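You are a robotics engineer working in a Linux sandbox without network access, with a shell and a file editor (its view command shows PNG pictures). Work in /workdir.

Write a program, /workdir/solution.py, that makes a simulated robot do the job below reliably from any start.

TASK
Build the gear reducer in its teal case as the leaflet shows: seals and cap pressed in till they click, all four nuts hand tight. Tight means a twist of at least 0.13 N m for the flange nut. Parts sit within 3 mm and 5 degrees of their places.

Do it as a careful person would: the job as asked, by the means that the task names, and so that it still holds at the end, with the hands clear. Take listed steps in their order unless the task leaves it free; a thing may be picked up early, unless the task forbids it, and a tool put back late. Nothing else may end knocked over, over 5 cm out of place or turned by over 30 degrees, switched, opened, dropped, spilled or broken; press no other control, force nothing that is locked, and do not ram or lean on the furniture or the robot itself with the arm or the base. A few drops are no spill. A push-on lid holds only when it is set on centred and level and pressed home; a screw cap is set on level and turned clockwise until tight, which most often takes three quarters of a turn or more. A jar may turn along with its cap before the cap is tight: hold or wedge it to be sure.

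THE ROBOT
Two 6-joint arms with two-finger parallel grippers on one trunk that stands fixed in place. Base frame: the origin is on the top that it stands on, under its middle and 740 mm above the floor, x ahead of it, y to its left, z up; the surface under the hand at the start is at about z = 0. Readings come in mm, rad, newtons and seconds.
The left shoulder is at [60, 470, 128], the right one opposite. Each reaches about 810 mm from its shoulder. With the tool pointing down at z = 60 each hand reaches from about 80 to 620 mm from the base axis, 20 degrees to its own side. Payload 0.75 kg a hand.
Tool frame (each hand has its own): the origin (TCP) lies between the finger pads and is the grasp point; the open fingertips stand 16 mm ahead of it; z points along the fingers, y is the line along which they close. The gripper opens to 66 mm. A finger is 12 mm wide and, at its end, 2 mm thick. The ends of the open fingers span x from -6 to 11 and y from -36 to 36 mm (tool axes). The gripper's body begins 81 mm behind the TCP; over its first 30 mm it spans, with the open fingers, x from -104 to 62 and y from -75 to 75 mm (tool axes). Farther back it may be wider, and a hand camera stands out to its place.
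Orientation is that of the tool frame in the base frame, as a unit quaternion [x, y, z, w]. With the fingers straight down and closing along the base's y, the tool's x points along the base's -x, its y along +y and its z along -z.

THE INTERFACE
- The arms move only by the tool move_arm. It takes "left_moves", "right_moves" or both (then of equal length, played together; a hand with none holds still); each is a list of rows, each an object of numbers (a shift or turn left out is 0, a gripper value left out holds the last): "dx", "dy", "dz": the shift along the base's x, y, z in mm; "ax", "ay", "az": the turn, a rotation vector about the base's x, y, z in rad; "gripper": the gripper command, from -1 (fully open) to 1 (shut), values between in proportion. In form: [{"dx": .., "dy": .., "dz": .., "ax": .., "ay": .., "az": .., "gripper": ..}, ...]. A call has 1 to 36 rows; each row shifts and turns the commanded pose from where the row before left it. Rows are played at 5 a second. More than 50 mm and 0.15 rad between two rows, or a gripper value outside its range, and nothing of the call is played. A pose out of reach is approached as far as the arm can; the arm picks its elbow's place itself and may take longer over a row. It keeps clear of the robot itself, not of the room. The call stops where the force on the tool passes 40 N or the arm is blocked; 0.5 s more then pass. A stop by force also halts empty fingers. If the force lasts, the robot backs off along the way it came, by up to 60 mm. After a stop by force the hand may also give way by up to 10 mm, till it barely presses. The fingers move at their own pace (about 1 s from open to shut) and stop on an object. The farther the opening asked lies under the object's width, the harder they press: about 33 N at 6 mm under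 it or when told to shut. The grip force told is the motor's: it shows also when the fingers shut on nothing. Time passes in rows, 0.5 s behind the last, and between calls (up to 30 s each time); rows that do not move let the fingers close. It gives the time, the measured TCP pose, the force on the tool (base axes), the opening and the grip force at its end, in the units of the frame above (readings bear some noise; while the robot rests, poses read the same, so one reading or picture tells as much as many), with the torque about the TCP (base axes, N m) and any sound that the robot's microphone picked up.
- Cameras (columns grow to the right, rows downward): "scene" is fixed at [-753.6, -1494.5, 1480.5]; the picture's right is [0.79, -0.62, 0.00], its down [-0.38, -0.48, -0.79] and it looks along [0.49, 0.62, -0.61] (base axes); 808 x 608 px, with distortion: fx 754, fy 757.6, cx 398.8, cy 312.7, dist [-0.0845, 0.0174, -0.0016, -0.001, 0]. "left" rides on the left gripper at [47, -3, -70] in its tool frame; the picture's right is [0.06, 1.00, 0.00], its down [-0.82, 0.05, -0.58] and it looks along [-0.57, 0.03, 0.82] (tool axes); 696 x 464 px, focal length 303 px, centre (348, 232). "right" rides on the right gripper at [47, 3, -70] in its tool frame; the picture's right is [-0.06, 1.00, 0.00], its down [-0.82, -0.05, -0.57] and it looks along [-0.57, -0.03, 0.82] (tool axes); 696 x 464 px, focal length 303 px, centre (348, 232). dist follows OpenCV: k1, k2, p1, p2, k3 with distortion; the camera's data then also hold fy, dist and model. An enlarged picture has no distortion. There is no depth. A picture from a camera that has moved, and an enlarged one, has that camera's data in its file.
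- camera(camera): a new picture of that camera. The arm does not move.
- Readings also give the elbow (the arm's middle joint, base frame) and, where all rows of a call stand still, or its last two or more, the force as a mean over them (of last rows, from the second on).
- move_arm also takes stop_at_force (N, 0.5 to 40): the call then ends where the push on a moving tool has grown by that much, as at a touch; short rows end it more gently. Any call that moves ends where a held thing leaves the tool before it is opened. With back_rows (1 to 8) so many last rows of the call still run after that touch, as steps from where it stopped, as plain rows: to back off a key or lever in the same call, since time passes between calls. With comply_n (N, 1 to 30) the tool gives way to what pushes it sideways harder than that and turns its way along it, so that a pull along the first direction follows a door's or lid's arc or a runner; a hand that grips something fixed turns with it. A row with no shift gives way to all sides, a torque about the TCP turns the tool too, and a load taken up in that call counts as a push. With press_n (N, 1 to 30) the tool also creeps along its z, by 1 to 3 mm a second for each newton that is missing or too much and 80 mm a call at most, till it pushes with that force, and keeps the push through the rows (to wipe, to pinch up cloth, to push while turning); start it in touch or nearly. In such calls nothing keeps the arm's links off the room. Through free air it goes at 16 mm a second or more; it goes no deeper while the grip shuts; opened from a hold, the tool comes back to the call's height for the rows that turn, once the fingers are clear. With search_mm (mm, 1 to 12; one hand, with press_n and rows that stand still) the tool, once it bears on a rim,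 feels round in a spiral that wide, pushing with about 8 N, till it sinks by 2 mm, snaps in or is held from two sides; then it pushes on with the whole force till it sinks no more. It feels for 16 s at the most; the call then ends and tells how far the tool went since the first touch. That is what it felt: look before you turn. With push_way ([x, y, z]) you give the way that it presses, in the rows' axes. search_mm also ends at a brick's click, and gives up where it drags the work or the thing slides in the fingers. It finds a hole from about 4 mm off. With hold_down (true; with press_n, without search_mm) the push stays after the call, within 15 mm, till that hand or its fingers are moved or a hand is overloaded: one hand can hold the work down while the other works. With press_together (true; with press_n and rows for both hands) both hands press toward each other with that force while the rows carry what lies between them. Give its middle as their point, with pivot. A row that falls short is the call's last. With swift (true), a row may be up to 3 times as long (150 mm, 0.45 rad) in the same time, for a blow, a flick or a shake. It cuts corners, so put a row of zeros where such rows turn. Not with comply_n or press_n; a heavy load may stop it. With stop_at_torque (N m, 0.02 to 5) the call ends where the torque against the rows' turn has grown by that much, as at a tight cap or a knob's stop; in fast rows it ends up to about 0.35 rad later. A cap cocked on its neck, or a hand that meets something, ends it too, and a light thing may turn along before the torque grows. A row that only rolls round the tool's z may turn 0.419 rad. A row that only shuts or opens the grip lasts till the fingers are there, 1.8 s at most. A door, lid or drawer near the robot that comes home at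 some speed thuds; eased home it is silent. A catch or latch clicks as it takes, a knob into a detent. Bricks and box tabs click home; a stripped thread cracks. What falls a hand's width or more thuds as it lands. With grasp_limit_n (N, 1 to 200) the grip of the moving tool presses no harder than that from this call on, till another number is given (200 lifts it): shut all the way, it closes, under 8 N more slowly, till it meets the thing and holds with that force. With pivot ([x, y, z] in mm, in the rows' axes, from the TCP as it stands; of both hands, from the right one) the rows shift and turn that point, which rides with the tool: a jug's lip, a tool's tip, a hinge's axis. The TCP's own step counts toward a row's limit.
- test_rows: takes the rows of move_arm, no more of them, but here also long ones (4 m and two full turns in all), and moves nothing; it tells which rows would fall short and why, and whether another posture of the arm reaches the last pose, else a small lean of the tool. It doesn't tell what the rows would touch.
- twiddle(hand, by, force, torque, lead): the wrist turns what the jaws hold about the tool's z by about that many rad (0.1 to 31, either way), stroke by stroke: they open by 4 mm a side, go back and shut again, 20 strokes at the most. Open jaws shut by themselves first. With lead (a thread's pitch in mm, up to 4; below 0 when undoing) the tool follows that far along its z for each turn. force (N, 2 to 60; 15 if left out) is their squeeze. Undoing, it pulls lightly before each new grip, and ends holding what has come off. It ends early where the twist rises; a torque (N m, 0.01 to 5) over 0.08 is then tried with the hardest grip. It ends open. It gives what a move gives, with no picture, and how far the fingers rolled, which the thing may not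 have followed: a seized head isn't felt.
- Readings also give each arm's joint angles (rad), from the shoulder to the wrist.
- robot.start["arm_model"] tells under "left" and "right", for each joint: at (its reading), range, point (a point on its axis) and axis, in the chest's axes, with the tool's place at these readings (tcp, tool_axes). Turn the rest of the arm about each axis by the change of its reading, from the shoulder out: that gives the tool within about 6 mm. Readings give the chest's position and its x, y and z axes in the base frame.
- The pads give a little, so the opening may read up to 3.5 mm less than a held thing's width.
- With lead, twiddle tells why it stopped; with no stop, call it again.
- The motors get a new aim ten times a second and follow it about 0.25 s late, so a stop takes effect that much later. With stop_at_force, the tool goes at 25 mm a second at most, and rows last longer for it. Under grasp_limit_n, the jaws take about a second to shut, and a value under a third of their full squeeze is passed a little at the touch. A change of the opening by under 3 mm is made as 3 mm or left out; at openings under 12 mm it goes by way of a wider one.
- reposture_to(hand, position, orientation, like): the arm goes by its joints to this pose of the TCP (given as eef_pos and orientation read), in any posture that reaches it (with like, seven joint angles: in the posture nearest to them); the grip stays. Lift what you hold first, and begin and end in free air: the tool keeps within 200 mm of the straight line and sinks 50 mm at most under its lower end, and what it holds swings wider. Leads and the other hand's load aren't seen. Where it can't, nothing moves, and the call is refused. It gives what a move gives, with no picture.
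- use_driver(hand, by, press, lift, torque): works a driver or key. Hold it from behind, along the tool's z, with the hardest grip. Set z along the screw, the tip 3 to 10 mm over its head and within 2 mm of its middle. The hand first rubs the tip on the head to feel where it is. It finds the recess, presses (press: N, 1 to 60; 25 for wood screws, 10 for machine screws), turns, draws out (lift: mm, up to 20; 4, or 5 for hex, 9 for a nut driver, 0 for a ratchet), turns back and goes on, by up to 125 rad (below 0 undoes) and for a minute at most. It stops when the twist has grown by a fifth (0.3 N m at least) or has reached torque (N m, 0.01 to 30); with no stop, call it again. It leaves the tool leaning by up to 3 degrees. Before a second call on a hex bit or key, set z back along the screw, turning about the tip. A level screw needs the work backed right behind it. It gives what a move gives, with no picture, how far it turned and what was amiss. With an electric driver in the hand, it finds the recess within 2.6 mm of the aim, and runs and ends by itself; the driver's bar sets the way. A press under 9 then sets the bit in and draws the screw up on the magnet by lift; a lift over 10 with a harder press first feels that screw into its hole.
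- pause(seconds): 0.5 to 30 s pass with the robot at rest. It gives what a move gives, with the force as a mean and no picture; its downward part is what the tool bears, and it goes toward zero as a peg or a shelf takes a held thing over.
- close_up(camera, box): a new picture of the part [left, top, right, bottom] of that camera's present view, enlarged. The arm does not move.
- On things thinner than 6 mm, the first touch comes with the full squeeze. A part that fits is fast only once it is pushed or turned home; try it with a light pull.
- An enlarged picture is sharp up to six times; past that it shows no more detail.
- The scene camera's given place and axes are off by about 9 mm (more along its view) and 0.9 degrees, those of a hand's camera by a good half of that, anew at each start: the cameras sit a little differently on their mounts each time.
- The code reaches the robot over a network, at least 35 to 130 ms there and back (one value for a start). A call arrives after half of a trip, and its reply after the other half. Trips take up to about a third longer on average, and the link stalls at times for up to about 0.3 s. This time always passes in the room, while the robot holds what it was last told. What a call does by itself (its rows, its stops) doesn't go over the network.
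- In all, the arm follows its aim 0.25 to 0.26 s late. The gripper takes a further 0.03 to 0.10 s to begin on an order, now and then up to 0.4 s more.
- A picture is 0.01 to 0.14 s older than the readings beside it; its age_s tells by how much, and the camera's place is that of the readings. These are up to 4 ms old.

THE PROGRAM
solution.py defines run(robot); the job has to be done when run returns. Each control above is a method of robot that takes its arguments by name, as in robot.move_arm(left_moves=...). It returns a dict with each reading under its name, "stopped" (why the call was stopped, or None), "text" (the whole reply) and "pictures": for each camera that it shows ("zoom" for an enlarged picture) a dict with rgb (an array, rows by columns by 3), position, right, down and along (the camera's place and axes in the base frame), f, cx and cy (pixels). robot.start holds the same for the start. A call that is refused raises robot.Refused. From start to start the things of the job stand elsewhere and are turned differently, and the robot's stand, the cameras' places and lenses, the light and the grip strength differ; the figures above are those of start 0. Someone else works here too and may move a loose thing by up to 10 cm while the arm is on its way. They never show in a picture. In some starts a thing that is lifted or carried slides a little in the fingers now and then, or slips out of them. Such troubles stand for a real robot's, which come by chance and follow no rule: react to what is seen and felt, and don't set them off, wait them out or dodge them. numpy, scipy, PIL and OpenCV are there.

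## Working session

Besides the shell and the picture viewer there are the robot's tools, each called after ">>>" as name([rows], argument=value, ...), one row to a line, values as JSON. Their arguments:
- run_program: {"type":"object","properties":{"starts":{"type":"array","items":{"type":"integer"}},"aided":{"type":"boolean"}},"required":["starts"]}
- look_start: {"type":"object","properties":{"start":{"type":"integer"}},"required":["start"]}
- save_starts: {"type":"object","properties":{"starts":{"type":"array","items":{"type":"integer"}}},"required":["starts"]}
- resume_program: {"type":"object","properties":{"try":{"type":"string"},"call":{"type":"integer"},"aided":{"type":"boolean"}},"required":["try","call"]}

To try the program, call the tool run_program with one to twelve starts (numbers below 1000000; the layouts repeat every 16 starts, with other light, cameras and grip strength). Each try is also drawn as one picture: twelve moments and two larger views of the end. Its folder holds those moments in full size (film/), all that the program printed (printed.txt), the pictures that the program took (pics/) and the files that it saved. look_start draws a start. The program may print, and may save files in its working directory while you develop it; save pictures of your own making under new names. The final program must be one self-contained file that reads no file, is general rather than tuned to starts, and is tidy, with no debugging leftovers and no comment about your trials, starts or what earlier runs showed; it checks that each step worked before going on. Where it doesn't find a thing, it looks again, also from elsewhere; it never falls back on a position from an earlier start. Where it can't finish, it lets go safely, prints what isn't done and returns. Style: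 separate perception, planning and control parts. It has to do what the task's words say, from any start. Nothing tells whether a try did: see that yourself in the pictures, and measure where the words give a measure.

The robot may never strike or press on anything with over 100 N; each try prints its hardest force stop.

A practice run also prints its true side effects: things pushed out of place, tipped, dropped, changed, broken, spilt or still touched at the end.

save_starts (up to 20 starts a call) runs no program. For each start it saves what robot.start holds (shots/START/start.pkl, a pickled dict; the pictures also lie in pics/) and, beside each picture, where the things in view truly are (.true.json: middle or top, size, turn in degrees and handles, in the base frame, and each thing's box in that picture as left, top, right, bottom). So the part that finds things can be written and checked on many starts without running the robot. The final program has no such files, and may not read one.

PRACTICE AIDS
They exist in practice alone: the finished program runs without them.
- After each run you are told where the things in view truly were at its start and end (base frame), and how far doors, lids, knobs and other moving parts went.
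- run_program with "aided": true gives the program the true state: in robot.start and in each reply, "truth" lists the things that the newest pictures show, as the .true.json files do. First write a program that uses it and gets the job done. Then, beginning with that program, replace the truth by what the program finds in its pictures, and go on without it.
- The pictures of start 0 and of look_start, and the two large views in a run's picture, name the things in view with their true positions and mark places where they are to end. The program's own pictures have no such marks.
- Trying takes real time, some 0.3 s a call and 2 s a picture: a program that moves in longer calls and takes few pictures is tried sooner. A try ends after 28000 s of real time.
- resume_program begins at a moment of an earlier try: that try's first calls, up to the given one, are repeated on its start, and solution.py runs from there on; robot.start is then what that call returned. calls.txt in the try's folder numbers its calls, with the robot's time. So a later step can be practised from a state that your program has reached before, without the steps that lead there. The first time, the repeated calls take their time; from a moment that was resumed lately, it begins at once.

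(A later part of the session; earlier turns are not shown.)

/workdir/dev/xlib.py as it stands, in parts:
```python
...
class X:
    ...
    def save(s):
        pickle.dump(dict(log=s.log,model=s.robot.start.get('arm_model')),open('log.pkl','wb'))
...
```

>>> run_program(starts=[1068,1069,1070,1071,1072,1073,1074,1075,1076,1077])

```text
start 1068: the program ran to its end; ended at 2220 s after 1414 calls; force stops 0; side effects: none; picture: runs/069_start1068/film.png
truly, at the start (base frame, mm): small ball bearing middle [352.0, -295.0, 6.0], turned 10.0 degrees; small ball bearing middle [417.0, -485.0, 6.0], turned -38.0 degrees; large ball bearing middle [161.0, -320.0, 6.0], turned -104.0 degrees; small ball bearing middle [228.0, -110.0, 6.0], turned 89.0 degrees; small ball bearing middle [231.0, -461.0, 6.0], turned 71.0 degrees; large ball bearing middle [411.0, -208.0, 6.0], turned -164.0 degrees; hollow output shaft middle [515.0, -158.0, 44.0], turned 22.0 degrees; input pinion shaft middle [635.0, -330.0, 52.0], turned -12.0 degrees; layshaft gear middle [500.0, -368.0, 38.0], turned -90.0 degrees; bronze output wheel middle [317.0, 172.0, 13.0], turned -88.0 degrees; spacer sleeve middle [131.0, 46.0, 8.0], turned -96.0 degrees; green gasket middle [305.0, 344.0, 11.0], turned -90.0 degrees; gear case cover middle [475.0, 251.0, 12.0], turned -90.0 degrees; blind cap middle [425.0, -362.0, 4.0], turned -90.0 degrees; large oil seal middle [345.0, -411.0, 4.0], turned -175.0 degrees; flange nut middle [231.0, 59.0, 6.0], turned -5.0 degrees
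truly, at the end (base frame, mm): hollow output shaft middle [410.0, -70.0, 62.0], turned 43.0 degrees; input pinion shaft middle [411.0, 36.0, 70.0], turned 21.0 degrees; green gasket middle [410.0, -24.0, 69.0], turned -90.0 degrees; gear case cover middle [410.0, -24.0, 81.0], turned -90.0 degrees; small oil seal middle [411.0, 36.0, 91.0], turned 58.0 degrees; blind cap middle [410.0, -13.0, 92.0], turned -56.0 degrees; large oil seal middle [410.0, -70.0, 92.0], turned -134.0 degrees; flange nut middle [474.0, -70.0, 90.0], turned -64.0 degrees; flange nut middle [359.0, 32.0, 90.0], turned 101.0 degrees; flange nut middle [461.0, 32.0, 90.0], turned -152.0 degrees; flange nut middle [346.0, -70.0, 90.0], turned -30.0 degrees; torch middle [670.0, 420.0, 22.0], turned -65.0 degrees
The gear reducer is built.

start 1069: the program ran to its end; ended at 1905 s after 1086 calls; force stops 0; side effects: none; picture: runs/069_start1069/film.png
truly, at the start (base frame, mm): small ball bearing middle [92.0, -56.0, 6.0], turned -115.0 degrees; small ball bearing middle [181.0, -78.0, 6.0], turned 28.0 degrees; large ball bearing middle [188.0, -251.0, 6.0], turned -34.0 degrees; small ball bearing middle [469.0, -103.0, 6.0], turned -37.0 degrees; small ball bearing middle [245.0, -77.0, 6.0], turned 126.0 degrees; large ball bearing middle [433.0, -464.0, 6.0], turned 66.0 degrees; hollow output shaft middle [459.0, 80.0, 44.0], turned -26.0 degrees; input pinion shaft middle [183.0, -404.0, 52.0], turned 129.0 degrees; layshaft gear middle [328.0, -421.0, 34.0], turned 115.0 degrees; bronze output wheel middle [117.0, 108.0, 13.0], turned -28.0 degrees; spacer sleeve middle [230.0, 141.0, 8.0], turned -77.0 degrees; green gasket middle [255.0, 344.0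, 11.0], turned -90.0 degrees; gear case cover middle [425.0, 251.0, 12.0], turned -90.0 degrees; small oil seal middle [392.0, -257.0, 4.0], turned -151.0 degrees; blind cap middle [320.0, -302.0, 4.0], turned 150.0 degrees; large oil seal middle [577.0, -324.0, 4.0], turned -17.0 degrees
truly, at the end (base frame, mm): hollow output shaft middle [360.0, -70.0, 62.0], turned -45.0 degrees; input pinion shaft middle [360.0, 36.0, 70.0], turned -77.0 degrees; green gasket middle [361.0, -24.0, 69.0], turned -90.0 degrees; gear case cover middle [360.0, -24.0, 81.0], turned -90.0 degrees; small oil seal middle [360.0, 36.0, 91.0], turned -102.0 degrees; blind cap middle [361.0, -12.0, 91.0], turned -180.0 degrees; large oil seal middle [361.0, -70.0, 92.0], turned 14.0 degrees; flange nut middle [411.0, 32.0, 90.0], turned 41.0 degrees; flange nut middle [296.0, -70.0, 90.0], turned -139.0 degrees; flange nut middle [424.0, -70.0, 90.0], turned -28.0 degrees; flange nut middle [309.0, 32.0, 90.0], turned 86.0 degrees; torch middle [620.0, 420.0, 22.0], turned -65.0 degrees
The gear reducer is built.

start 1070: the program ran to its end; ended at 2064 s after 1276 calls; force stops 0; side effects: none; picture: runs/069_start1070/film.png
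truly, at the start (base frame, mm): small ball bearing middle [183.0, -428.0, 6.0], turned -13.0 degrees; small ball bearing middle [159.0, -217.0, 6.0], turned 14.0 degrees; large ball bearing middle [151.0, -148.0, 6.0], turned -61.0 degrees; small ball bearing middle [239.0, -128.0, 6.0], turned 121.0 degrees; small ball bearing middle [276.0, -286.0, 6.0], turned 2.0 degrees; large ball bearing middle [356.0, -237.0, 6.0], turned -146.0 degrees; hollow output shaft middle [66.0, -224.0, 44.0], turned 117.0 degrees; input pinion shaft middle [271.0, -208.0, 52.0], turned -92.0 degrees; layshaft gear middle [582.0, -330.0, 34.0], turned -22.0 degrees; bronze output wheel middle [203.0, 144.0, 13.0], turned -91.0 degrees; spacer sleeve middle [80.0, 23.0, 8.0], turned 158.0 degrees; green gasket middle [255.0, 344.0, 11.0], turned -90.0 degrees; gear case cover middle [425.0, 251.0, 12.0], turned -90.0 degrees; small oil seal middle [345.0, -343.0, 4.0], turned 78.0 degrees; blind cap middle [354.0, -422.0, 4.0], turned 130.0 degrees; large oil seal middle [63.0, -331.0, 4.0], turned 89.0 degrees
truly, at the end (base frame, mm): hollow output shaft middle [360.0, -70.0, 62.0], turned 78.0 degrees; input pinion shaft middle [360.0, 36.0, 70.0], turned -82.0 degrees; green gasket middle [360.0, -24.0, 69.0], turned -90.0 degrees; gear case cover middle [361.0, -24.0, 81.0], turned -90.0 degrees; small oil seal middle [361.0, 37.0, 91.0], turned 119.0 degrees; blind cap middle [361.0, -11.0, 91.0], turned -178.0 degrees; large oil seal middle [361.0, -69.0, 92.0], turned 101.0 degrees; flange nut middle [411.0, 32.0, 90.0], turned 94.0 degrees; flange nut middle [424.0, -70.0, 90.0], turned 81.0 degrees; flange nut middle [309.0, 32.0, 90.0], turned -77.0 degrees; flange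 nut middle [296.0, -70.0, 90.0], turned 42.0 degrees; torch middle [620.0, 420.0, 22.0], turned -65.0 degrees
large bearing in the case: the right hand has lost its part
large bearing in the cover: the right hand has lost its part
large seal: the right hand has lost its part
The gear reducer is built.

start 1071: the program ran to its end; ended at 2104 s after 1226 calls; force stops 0; side effects: none; picture: runs/069_start1071/film.png
truly, at the start (base frame, mm): small ball bearing middle [183.0, -83.0, 6.0], turned -151.0 degrees; small ball bearing middle [267.0, -201.0, 6.0], turned -72.0 degrees; large ball bearing middle [62.0, -137.0, 6.0], turned 52.0 degrees; small ball bearing middle [363.0, -268.0, 6.0], turned -11.0 degrees; small ball bearing middle [258.0, -408.0, 6.0], turned -158.0 degrees; large ball bearing middle [188.0, -284.0, 6.0], turned -82.0 degrees; hollow output shaft middle [356.0, -378.0, 44.0], turned 175.0 degrees; input pinion shaft middle [182.0, -196.0, 52.0], turned 4.0 degrees; layshaft gear middle [608.0, -395.0, 34.0], turned 37.0 degrees; bronze output wheel middle [232.0, 208.0, 13.0], turned -163.0 degrees; spacer sleeve middle [197.0, 20.0, 8.0], turned 23.0 degrees; green gasket middle [251.0, 395.0, 11.0], turned -91.0 degrees; gear case cover middle [421.0, 305.0, 12.0], turned -90.0 degrees; small oil seal middle [330.0, -201.0, 4.0], turned 76.0 degrees; blind cap middle [111.0, -27.0, 4.0], turned -43.0 degrees; large oil seal middle [552.0, -280.0, 4.0], turned -162.0 degrees
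truly, at the end (base frame, mm): hollow output shaft middle [360.0, -20.0, 62.0], turned -144.0 degrees; input pinion shaft middle [360.0, 86.0, 70.0], turned 3.0 degrees; green gasket middle [360.0, 26.0, 69.0], turned -90.0 degrees; gear case cover middle [360.0, 26.0, 81.0], turned -90.0 degrees; small oil seal middle [360.0, 86.0, 91.0], turned 85.0 degrees; blind cap middle [360.0, 38.0, 91.0], turned -52.0 degrees; large oil seal middle [360.0, -20.0, 92.0], turned -121.0 degrees; flange nut middle [309.0, 82.0, 90.0], turned -9.0 degrees; flange nut middle [411.0, 82.0, 90.0], turned 51.0 degrees; flange nut middle [296.0, -20.0, 90.0], turned 30.0 degrees; flange nut middle [424.0, -20.0, 90.0], turned 156.0 degrees; torch middle [620.0, 470.0, 22.0], turned -65.0 degrees
The gear reducer is built.

start 1072: the program ran to its end; ended at 2194 s after 1095 calls; force stops 0; side effects: none; picture: runs/069_start1072/film.png
truly, at the start (base frame, mm): small ball bearing middle [320.0, -500.0, 6.0], turned 29.0 degrees; small ball bearing middle [129.0, -61.0, 6.0], turned 150.0 degrees; large ball bearing middle [55.0, -235.0, 6.0], turned 141.0 degrees; small ball bearing middle [335.0, -432.0, 6.0], turned 106.0 degrees; small ball bearing middle [476.0, -429.0, 6.0], turned -178.0 degrees; large ball bearing middle [297.0, -250.0, 6.0], turned 170.0 degrees; hollow output shaft middle [386.0, -248.0, 44.0], turned -135.0 degrees; input pinion shaft middle [422.0, -361.0, 52.0], turned 72.0 degrees; layshaft gear middle [606.0, -290.0, 34.0], turned -9.0 degrees; bronze output wheel middle [259.0, 90.0, 13.0], turned 167.0 degrees; spacer sleeve middle [314.0, 197.0, 8.0], turned -45.0 degrees; green gasket middle [305.0, 344.0,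 11.0], turned -90.0 degrees; gear case cover middle [475.0, 251.0, 12.0], turned -90.0 degrees; small oil seal middle [233.0, -8.0, 4.0], turned 39.0 degrees; blind cap middle [387.0, -166.0, 4.0], turned -168.0 degrees; large oil seal middle [330.0, -339.0, 4.0], turned -169.0 degrees
truly, at the end (base frame, mm): small ball bearing middle [410.0, -12.0, 23.0], turned 39.0 degrees; small ball bearing middle [410.0, 36.0, 23.0], turned -94.0 degrees; small ball bearing middle [335.0, -432.0, 6.0], turned 106.0 degrees; small ball bearing middle [476.0, -429.0, 6.0], turned -178.0 degrees; large ball bearing middle [297.0, -250.0, 6.0], turned 170.0 degrees; hollow output shaft middle [410.0, -70.0, 62.0], turned -115.0 degrees; input pinion shaft middle [422.0, -361.0, 52.0], turned 72.0 degrees; layshaft gear middle [604.0, -245.0, 28.0], turned 6.0 degrees; bronze output wheel middle [409.0, -70.0, 45.0], turned -115.0 degrees; spacer sleeve middle [409.0, -70.0, 66.0], turned -55.0 degrees; green gasket middle [305.0, 344.0, 11.0], turned -90.0 degrees; gear case cover middle [475.0, 251.0, 12.0], turned -90.0 degrees; small oil seal middle [233.0, -8.0, 4.0], turned 39.0 degrees; blind cap middle [387.0, -166.0, 4.0], turned -168.0 degrees; large oil seal middle [330.0, -339.0, 4.0], turned -169.0 degrees; flange nut middle [166.0, 132.0, 6.0], turned -29.0 degrees
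pinion's bearing in the case: the small bearing is not where it was
layshaft: the right hand has lost its part
layshaft: the layshaft is not where it was
layshaft: the layshaft is not where it was
layshaft: the layshaft is not where it was
layshaft: no layshaft is within reach
layshaft: the layshaft is not where it was
layshaft: the layshaft is not where it was
layshaft: the layshaft is not where it was
layshaft: the layshaft is not where it was
layshaft: the layshaft is not where it was
Stopped: the layshaft could not be fitted. Not done: layshaft, input pinion, gasket, cover, large bearing in the cover, layshaft's bearing in the cover, pinion's bearing in the cover, small seal, cap, large seal, nut 1, nut 2, nut 3, nut 4.

start 1073: the program ran to its end; ended at 2216 s after 1407 calls; force stops 0; side effects: none; picture: runs/069_start1073/film.png
truly, at the start (base frame, mm): small ball bearing middle [218.0, -321.0, 6.0], turned -48.0 degrees; small ball bearing middle [91.0, -186.0, 6.0], turned 10.0 degrees; large ball bearing middle [189.0, -414.0, 6.0], turned -106.0 degrees; small ball bearing middle [231.0, 17.0, 6.0], turned -39.0 degrees; small ball bearing middle [77.0, -124.0, 6.0], turned -49.0 degrees; large ball bearing middle [297.0, -187.0, 6.0], turned 86.0 degrees; hollow output shaft middle [264.0, -429.0, 44.0], turned 69.0 degrees; input pinion shaft middle [577.0, -307.0, 52.0], turned 108.0 degrees; layshaft gear middle [415.0, -478.0, 34.0], turned 163.0 degrees; bronze output wheel middle [181.0, 151.0, 13.0], turned -154.0 degrees; spacer sleeve middle [231.0, -53.0, 8.0], turned -171.0 degrees; green gasket middle [305.0, 344.0, 11.0], turned -90.0 degrees; gear case cover middle [475.0, 251.0, 12.0], turned -90.0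 degrees; small oil seal middle [299.0, -252.0, 4.0], turned -109.0 degrees; blind cap middle [393.0, -191.0, 4.0], turned 27.0 degrees; large oil seal middle [417.0, -311.0, 4.0], turned 18.0 degrees
truly, at the end (base frame, mm): hollow output shaft middle [410.0, -70.0, 62.0], turned 108.0 degrees; input pinion shaft middle [410.0, 36.0, 70.0], turned 160.0 degrees; green gasket middle [410.0, -24.0, 69.0], turned -90.0 degrees; gear case cover middle [410.0, -24.0, 81.0], turned -90.0 degrees; small oil seal middle [410.0, 36.0, 91.0], turned -98.0 degrees; blind cap middle [410.0, -12.0, 91.0], turned 38.0 degrees; large oil seal middle [410.0, -70.0, 92.0], turned 48.0 degrees; flange nut middle [461.0, 32.0, 90.0], turned -97.0 degrees; flange nut middle [359.0, 32.0, 90.0], turned 23.0 degrees; flange nut middle [474.0, -70.0, 90.0], turned -157.0 degrees; flange nut middle [346.0, -70.0, 90.0], turned 137.0 degrees; torch middle [670.0, 420.0, 22.0], turned -65.0 degrees
cover: the left hand has lost its part
The gear reducer is built.

start 1074: the program ran to its end; ended at 2443 s after 1567 calls; force stops 0; side effects: none; picture: runs/069_start1074/film.png
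truly, at the start (base frame, mm): small ball bearing middle [137.0, -189.0, 6.0], turned 155.0 degrees; small ball bearing middle [226.0, -287.0, 6.0], turned -13.0 degrees; large ball bearing middle [181.0, -401.0, 6.0], turned 165.0 degrees; small ball bearing middle [258.0, -216.0, 6.0], turned 110.0 degrees; small ball bearing middle [318.0, -273.0, 6.0], turned -172.0 degrees; large ball bearing middle [400.0, -486.0, 6.0], turned 179.0 degrees; hollow output shaft middle [354.0, -197.0, 44.0], turned -2.0 degrees; input pinion shaft middle [277.0, -434.0, 52.0], turned -87.0 degrees; layshaft gear middle [552.0, -464.0, 34.0], turned -164.0 degrees; bronze output wheel middle [164.0, 93.0, 13.0], turned 161.0 degrees; spacer sleeve middle [471.0, 48.0, 8.0], turned 33.0 degrees; green gasket middle [255.0, 344.0, 11.0], turned -90.0 degrees; gear case cover middle [425.0, 251.0, 12.0], turned -90.0 degrees; small oil seal middle [63.0, -225.0, 4.0], turned -101.0 degrees; blind cap middle [261.0, -374.0, 4.0], turned 61.0 degrees; large oil seal middle [388.0, -365.0, 4.0], turned 33.0 degrees
truly, at the end (base frame, mm): hollow output shaft middle [360.0, -69.0, 62.0], turned 7.0 degrees; input pinion shaft middle [360.0, 36.0, 70.0], turned -41.0 degrees; green gasket middle [359.0, -24.0, 69.0], turned -90.0 degrees; gear case cover middle [361.0, -24.0, 81.0], turned -90.0 degrees; small oil seal middle [361.0, 37.0, 91.0], turned -131.0 degrees; blind cap middle [361.0, -11.0, 91.0], turned 93.0 degrees; large oil seal middle [361.0, -69.0, 92.0], turned 72.0 degrees; flange nut middle [424.0, -70.0, 90.0], turned -104.0 degrees; flange nut middle [411.0, 32.0, 90.0], turned -130.0 degrees; flange nut middle [309.0, 32.0, 90.0], turned -152.0 degrees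; flange nut middle [296.0, -70.0, 90.0], turned -91.0 degrees; torch middle [620.0, 420.0, 22.0], turned -65.0 degrees
The gear reducer is built.

start 1075: the program ran to its end; ended at 2187 s after 1305 calls; force stops 2, the hardest at 40 N; side effects: none; picture: runs/069_start1075/film.png
truly, at the start (base frame, mm): small ball bearing middle [328.0, -431.0, 6.0], turned 147.0 degrees; small ball bearing middle [115.0, -114.0, 6.0], turned -51.0 degrees; large ball bearing middle [47.0, -289.0, 6.0], turned 162.0 degrees; small ball bearing middle [517.0, 2.0, 6.0], turned 107.0 degrees; small ball bearing middle [341.0, -357.0, 6.0], turned 142.0 degrees; large ball bearing middle [221.0, -136.0, 6.0], turned -152.0 degrees; hollow output shaft middle [313.0, -121.0, 44.0], turned -135.0 degrees; input pinion shaft middle [250.0, -347.0, 52.0], turned -72.0 degrees; layshaft gear middle [564.0, -378.0, 27.0], turned -90.0 degrees; bronze output wheel middle [173.0, 72.0, 13.0], turned -171.0 degrees; spacer sleeve middle [406.0, -180.0, 8.0], turned 13.0 degrees; green gasket middle [305.0, 344.0, 11.0], turned -90.0 degrees; gear case cover middle [475.0, 251.0, 12.0], turned -90.0 degrees; small oil seal middle [287.0, -207.0, 4.0], turned -83.0 degrees; blind cap middle [507.0, -468.0, 4.0], turned 171.0 degrees; large oil seal middle [409.0, -448.0, 4.0], turned 58.0 degrees
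truly, at the end (base frame, mm): hollow output shaft middle [410.0, -70.0, 62.0], turned -129.0 degrees; input pinion shaft middle [410.0, 36.0, 70.0], turned -43.0 degrees; green gasket middle [410.0, -24.0, 69.0], turned -90.0 degrees; gear case cover middle [410.0, -24.0, 81.0], turned -90.0 degrees; small oil seal middle [410.0, 36.0, 91.0], turned -69.0 degrees; blind cap middle [410.0, -12.0, 91.0], turned -140.0 degrees; large oil seal middle [410.0, -70.0, 92.0], turned 107.0 degrees; flange nut middle [346.0, -70.0, 90.0], turned 46.0 degrees; flange nut middle [461.0, 32.0, 90.0], turned -9.0 degrees; flange nut middle [359.0, 32.0, 90.0], turned -93.0 degrees; flange nut middle [474.0, -70.0, 90.0], turned 119.0 degrees; torch middle [670.0, 420.0, 22.0], turned -65.0 degrees
The gear reducer is built.

start 1076: the program ran to its end; ended at 2668 s after 1582 calls; force stops 0; side effects: none; picture: runs/069_start1076/film.png
truly, at the start (base frame, mm): small ball bearing middle [229.0, -134.0, 6.0], turned 152.0 degrees; small ball bearing middle [243.0, -62.0, 6.0], turned 88.0 degrees; large ball bearing middle [261.0, -448.0, 6.0], turned -11.0 degrees; small ball bearing middle [149.0, 0.0, 6.0], turned 113.0 degrees; small ball bearing middle [410.0, -272.0, 6.0], turned 167.0 degrees; large ball bearing middle [111.0, -259.0, 6.0], turned -94.0 degrees; hollow output shaft middle [518.0, 91.0, 44.0], turned -137.0 degrees; input pinion shaft middle [291.0, -352.0, 52.0], turned 99.0 degrees; layshaft gear middle [544.0, -324.0, 34.0], turned 106.0 degrees; bronze output wheel middle [308.0, 139.0, 13.0], turned -82.0 degrees; spacer sleeve middle [511.0, 34.0, 8.0], turned 14.0 degrees; green gasket middle [305.0, 344.0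, 11.0], turned -90.0 degrees; gear case cover middle [475.0, 251.0, 12.0], turned -90.0 degrees; small oil seal middle [213.0, -300.0, 4.0], turned 24.0 degrees; blind cap middle [284.0, -204.0, 4.0], turned -25.0 degrees; large oil seal middle [337.0, -281.0, 4.0], turned -85.0 degrees
truly, at the end (base frame, mm): hollow output shaft middle [410.0, -70.0, 62.0], turned -157.0 degrees; input pinion shaft middle [410.0, 36.0, 70.0], turned 132.0 degrees; green gasket middle [410.0, -23.0, 69.0], turned -90.0 degrees; gear case cover middle [411.0, -24.0, 81.0], turned -90.0 degrees; small oil seal middle [411.0, 36.0, 91.0], turned 26.0 degrees; blind cap middle [411.0, -12.0, 91.0], turned -25.0 degrees; large oil seal middle [411.0, -70.0, 92.0], turned -64.0 degrees; flange nut middle [359.0, 32.0, 90.0], turned -77.0 degrees; flange nut middle [346.0, -70.0, 90.0], turned 152.0 degrees; flange nut middle [461.0, 32.0, 90.0], turned 110.0 degrees; flange nut middle [474.0, -70.0, 90.0], turned -156.0 degrees; torch middle [670.0, 420.0, 22.0], turned -65.0 degrees
large bearing in the case: the large bearing is not where it was
sleeve: the left hand has lost its part
input pinion: the right hand has lost its part
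The gear reducer is built.

start 1077: the program ran to its end; ended at 2006 s after 1218 calls; force stops 0; side effects: none; picture: runs/069_start1077/film.png
truly, at the start (base frame, mm): small ball bearing middle [185.0, 124.0, 6.0], turned -140.0 degrees; small ball bearing middle [342.0, -331.0, 6.0], turned 61.0 degrees; large ball bearing middle [128.0, -32.0, 6.0], turned -26.0 degrees; small ball bearing middle [372.0, -261.0, 6.0], turned 59.0 degrees; small ball bearing middle [384.0, -431.0, 6.0], turned -101.0 degrees; large ball bearing middle [75.0, -295.0, 6.0], turned 103.0 degrees; hollow output shaft middle [178.0, -179.0, 44.0], turned -14.0 degrees; input pinion shaft middle [498.0, -226.0, 52.0], turned -35.0 degrees; layshaft gear middle [565.0, -370.0, 34.0], turned -169.0 degrees; bronze output wheel middle [91.0, 248.0, 13.0], turned 86.0 degrees; spacer sleeve middle [250.0, 167.0, 8.0], turned 62.0 degrees; green gasket middle [255.0, 394.0, 11.0], turned -90.0 degrees; gear case cover middle [425.0, 301.0, 12.0], turned -90.0 degrees; small oil seal middle [300.0, -238.0, 4.0], turned -160.0 degrees; blind cap middle [95.0, -125.0, 4.0], turned 90.0 degrees; large oil seal middle [188.0, -357.0, 4.0], turned 163.0 degrees
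truly, at the end (base frame, mm): hollow output shaft middle [360.0, -20.0, 62.0], turned -23.0 degrees; input pinion shaft middle [360.0, 86.0, 70.0], turned 2.0 degrees; green gasket middle [361.0, 26.0, 69.0], turned -90.0 degrees; gear case cover middle [360.0, 26.0, 81.0], turned -90.0 degrees; small oil seal middle [360.0, 86.0, 91.0], turned -140.0 degrees; blind cap middle [360.0, 38.0, 91.0], turned 131.0 degrees; large oil seal middle [360.0, -20.0, 92.0], turned -177.0 degrees; flange nut middle [411.0, 82.0, 90.0], turned 102.0 degrees; flange nut middle [424.0, -20.0, 90.0], turned 92.0 degrees; flange nut middle [309.0, 82.0, 90.0], turned -139.0 degrees; flange nut middle [296.0, -20.0, 90.0], turned 13.0 degrees; torch middle [620.0, 470.0, 22.0], turned -65.0 degrees
The gear reducer is built.
```

```bash
cd /workdir; cmp final.py solution.py && echo same; cp solution.py /tmp/final069.py; rm -rf /tmp/src_069; cp -r src /tmp/src_069; ls runs/069_start1072 runs/069_start1072/film; grep -n -i "stop" runs/069_start1075/calls.txt | head -20; head -5 runs/069_start1075/calls.txt; tail -3 runs/069_start1072/calls.txt
```

```text
same
runs/069_start1072:
calls.txt
film
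film.png
pics
printed.txt
solution.py

runs/069_start1072/film:
00_0s.png
01_49s.png
02_120s.png
03_186s.png
04_319s.png
05_448s.png
06_723s.png
07_958s.png
08_1227s.png
09_1561s.png
10_1829s.png
11_2194s.png
1 1.4 s move_arm
2 3.3 s move_arm
3 3.4 s close_up
4 3.6 s close_up
5 5.2 s move_arm
1093 2186.0 s move_arm
1094 2186.1 s close_up
1095 2194.1 s move_arm
```

View /workdir/runs/069_start1072/film.png

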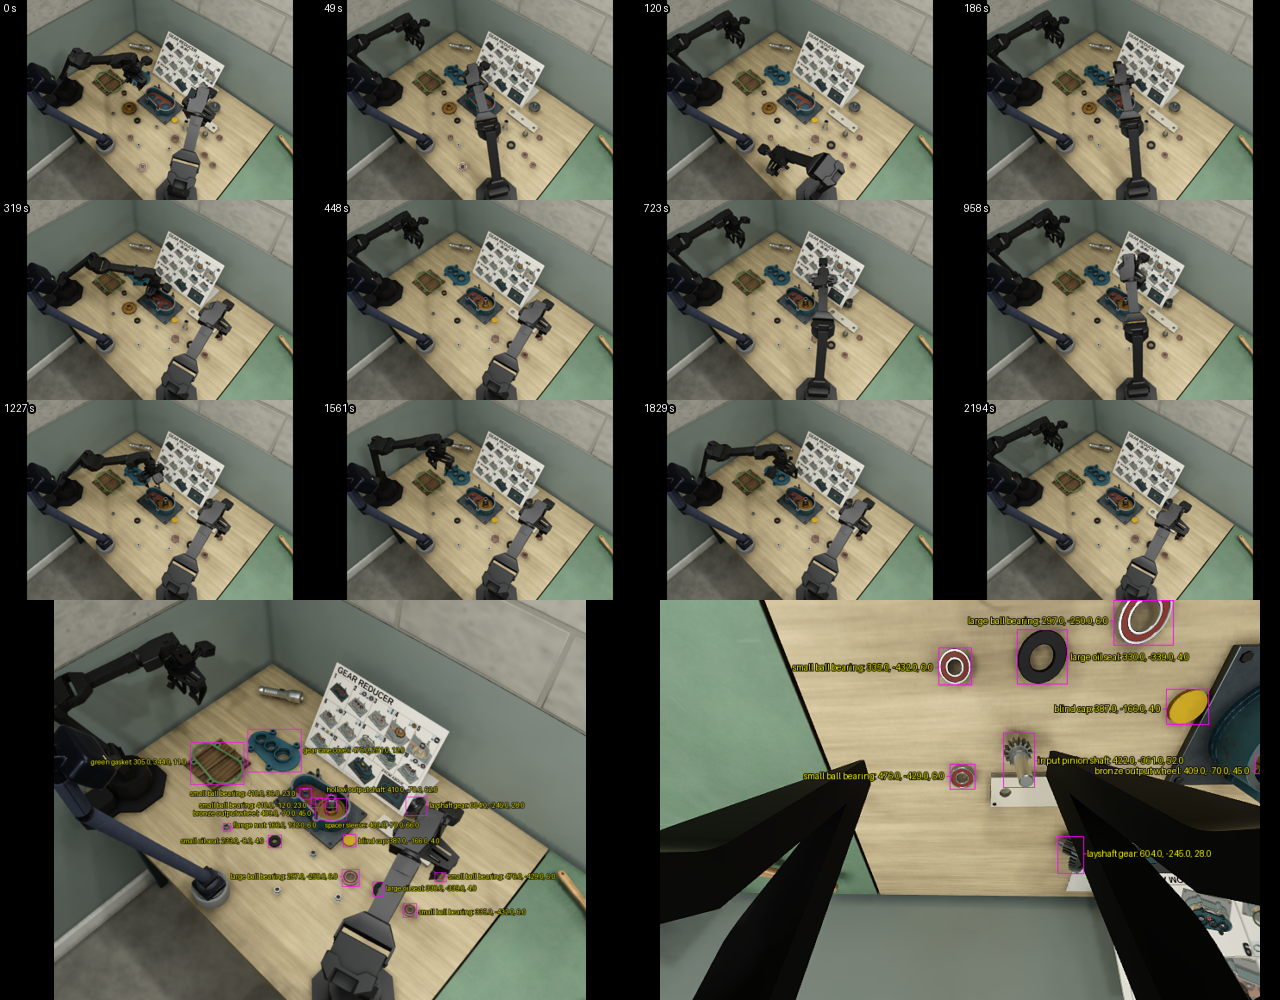

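View /workdir/runs/069_start1075/film.png

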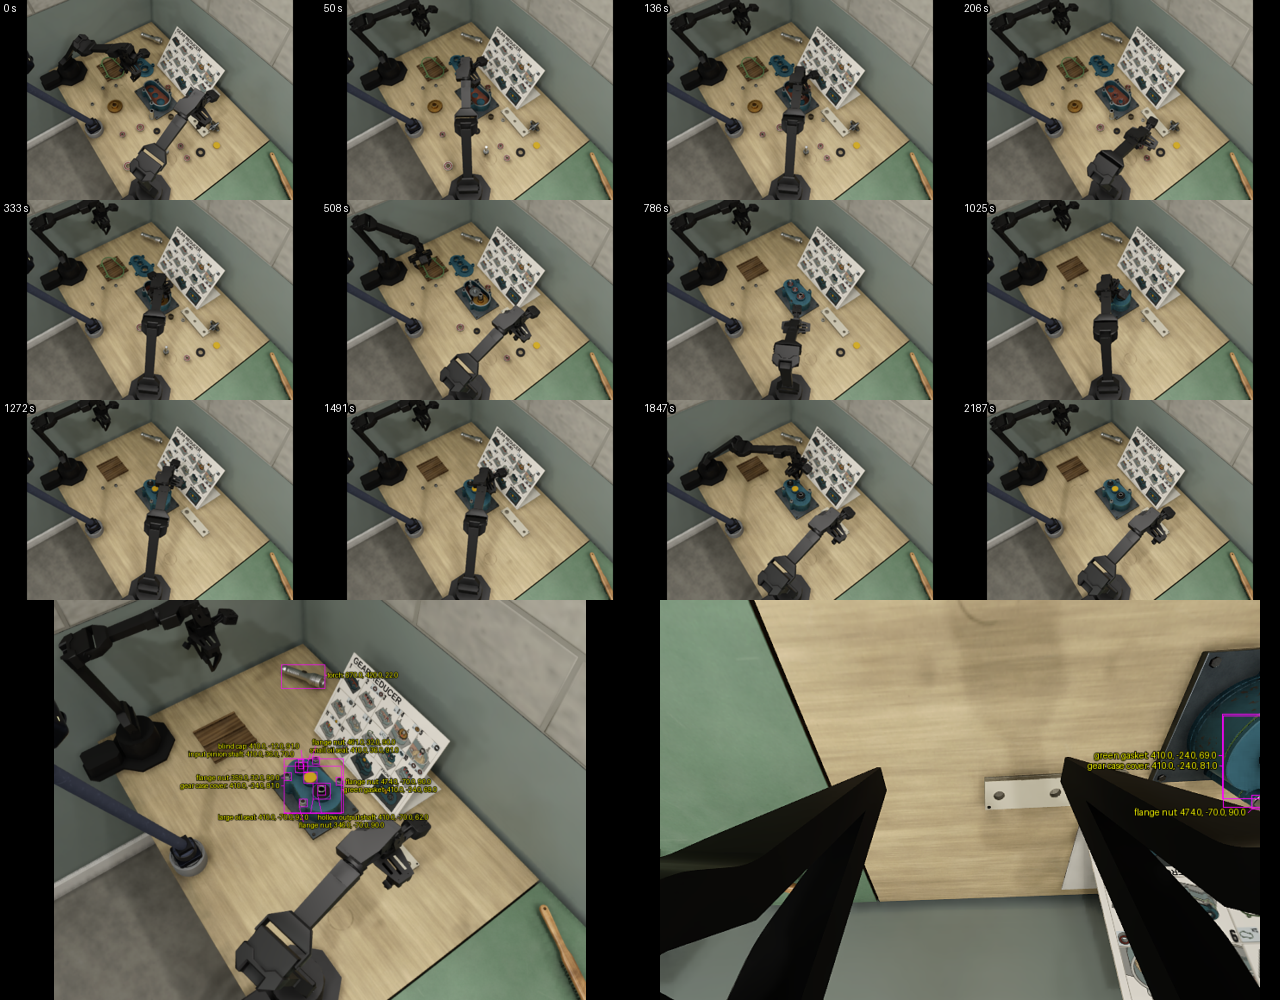

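```bash
cd /workdir && python - <<'E'
from PIL import Image, ImageDraw
import glob
tiles=[]
for s in range(1068,1078):
    p=sorted(glob.glob(f'runs/069_start{s}/pics/*.png'), key=lambda q:int(q.split('/')[-1].split('_')[0]))[-1]
    im=Image.open(p).convert('RGB'); im.thumbnail((400,300)); t=Image.new('RGB',(400,300)); t.paste(im); ImageDraw.Draw(t).text((4,4),str(s),fill=(255,255,0))
    f=Image.open(sorted(glob.glob(f'runs/069_start{s}/film/*.png'))[-1]).convert('RGB'); w,h=f.size
    c=f.crop((int(w*.28),int(h*.22),int(w*.72),int(h*.66))).resize((400,300),Image.LANCZOS); ImageDraw.Draw(c).text((4,4),str(s),fill=(255,255,0))
    tiles.append(c)
m=Image.new('RGB',(1600,900))
for i,t in enumerate(tiles): m.paste(t,(400*(i%4),300*(i//4)))
m.save('pics/ends069.png')
E
grep -n -i -E "note\(|open\(|pickle|truth|debug|trial|start [0-9]|TODO:|imwrite|savez|sleep" solution.py | head; head -40 solution.py; cmp solution.py runs/069_start1068/solution.py && echo identical; grep -n -A75 "^class Fastener" solution.py
```

```text
2965:        while self.todo:
"""Builds the gear reducer with two soft arms and their hand cameras.

The file has four parts: geometry (frames and the shapes of the parts), perception (pictures to
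poses), planning (grasps, reach and routes) and control (motions, skills and the leaflet's steps).
Lengths are in mm and angles in rad. Poses are 4 x 4 matrices.
"""
from dataclasses import dataclass, replace
from functools import cache
from itertools import islice

import cv2
import numpy as np
from scipy.spatial.transform import Rotation

# ======================================================================================
# GEOMETRY: frames
# ======================================================================================

X, Y, Z = np.eye(3)
TOOL_DOWN = np.diag([-1.0, 1.0, -1.0])
rad = np.radians


def pose(position=(0, 0, 0), axes=np.eye(3)):
    matrix = np.eye(4)
    matrix[:3, :3], matrix[:3, 3] = axes, position
    return matrix


def turn(vector):
    return cv2.Rodrigues(np.asarray(vector, float))[0]


def turn_vector(axes):
    return Rotation.from_matrix(axes).as_rotvec()


def inverse(frame):
    return pose(-frame[:3, :3].T @ frame[:3, 3], frame[:3, :3].T)

identical
2667:class Fastener:
2668-    """A hand that runs a nut down its stud, stroke by stroke, and tightens it."""
2669-    PITCH, FLAT, OPEN = 1.5, np.pi / 3, 30.0
2670-    TIGHT = 0.25
2671-
2672-    def __init__(self, cell, bench, nut, travel):
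2673-        self.grip, self.height = replace(NUT.grips[0], low=5.5), travel
2674-        plan = plan_strokes(cell.arms, nut.place + travel * Z)
2675-        if plan is None:
2676-            raise Hopeless("no hand can turn a nut on one of the studs")
2677-        side, self.lean, self.half = plan
2678-        self.hand, self.foot = cell.take(side), nut.place
2679-        self.outward = heading(self.foot - self.hand.arm.shoulder)
2680-        self.flats = heading(nut.pose[:3, 0]) + self.grip.facings[0]
2681-        self.hand.travel(within_reach(self.hand.arm, raised(self._at(self.outward), 55)), CLEAR_LEVEL, opening=WIDEST)
2682-        self.foot = carry(case_offset(self.hand.look(), bench), self.foot)
2683-        self.idle = 0.0             # the twist read while the nut turns freely
2684-        self.turned = 0.0
2685-
2686-    @property
2687-    def facing(self):
2688-        return self.outward + wrap(heading(self.hand.tool[:3, 1]) - np.pi / 2 - self.outward)
2689-
2690-    def _at(self, facing, lower=0.0):
2691-        return pose(self.foot + (self.height - lower) * Z) @ grasp_pose(self.grip, facing, self.lean)
2692-
2693-    def _arc(self, start, end, lower=0.0):
2694-        count = int(abs(end - start) / 0.13) + 1
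2695-        return [self._at(start + (end - start) * share, lower * share) for share in np.arange(1, count + 1) / count]
2696-
2697-    def _stroke_start(self):
2698-        """The facing farthest anticlockwise at which the pads lie on two flats."""
2699-        return self.flats + self.FLAT * np.floor((self.outward + self.half + 0.2 - self.flats) / self.FLAT)
2700-
2701-    def _take_hold(self):
2702-        """Swings the open fingers back round the nut and closes them on its flats."""
2703-        hand = self.hand
2704-        start, lower = self._stroke_start(), 0.0
2705-        hand.move(*self._arc(self.facing, start))
2706-        for _ in range(5):
2707-            hand.settle(self._at(start, lower), sideways=1.5, tries=5)
2708-            width = hand.grip(0)
2709-            if 14 < width < 19.3:
2710-                return start
2711-            hand.grip(self.OPEN)
2712-            lower += -1.5 if width > 19 else 2.5
2713-            hand.move(self._at(start, lower - 3), self._at(start, lower), pace=4)
2714-        raise Trouble("the fingers find no nut on the stud")
2715-
2716-    def _twist(self):
2717-        """Turns the gripped nut on in small steps. Tells whether it stands a tight nut's twist."""
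2718-        start = self.facing
2719-        for angle in start - 0.04 * np.arange(1, 12):
2720-            self.hand.move(self._at(angle), touch=True)
2721-            if self.hand.torque[2] - self.idle > self.TIGHT:
2722-                self.hand.move(self._at(self.facing), touch=True)
2723-                return True
2724-        return False
2725-
2726-    def _stroke(self, start):
2727-        """Turns the gripped nut on. Tells whether it has stopped and stands a tight nut's twist."""
2728-        end = self.outward - self.half
2729-        lower = self.PITCH * (start - end) / (2 * np.pi) + (2.0 if self.turned < 4 else 0)
2730-        if self.hand.move(*self._arc(start, end, lower), touch=True, stop_at_torque=self.TIGHT):
2731-            return self._twist()
2732-        self.idle = self.hand.torque[2]
2733-        return False
2734-
2735-    def run(self):
2736-        """Turns the nut until it is tight, and tries that once more with a new grip. Tells whether it got so."""
2737-        hand, tight = self.hand, 0
2738-        hand.move(raised(self._at(self._stroke_start()), 16), pace=20, opening=self.OPEN)
2739-        hand.move(self._at(self._stroke_start()), pace=6)
2740-        try:
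2741-            while tight < 2 and self.turned < 55:
2742-                start = self._take_hold()
```

View /workdir/pics/ends069.png

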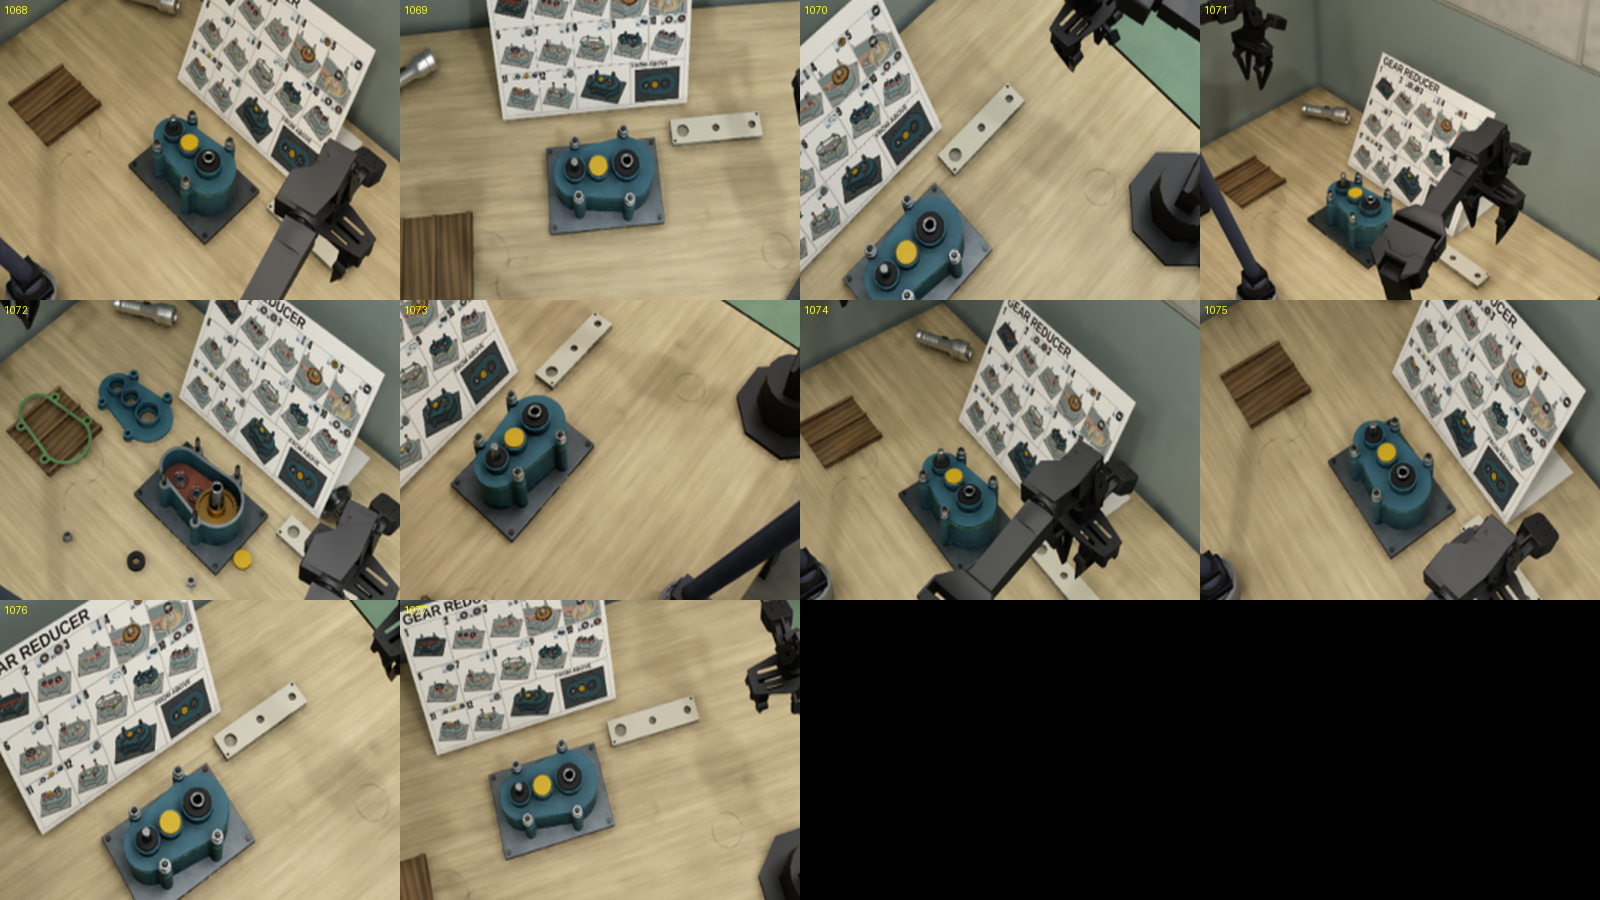

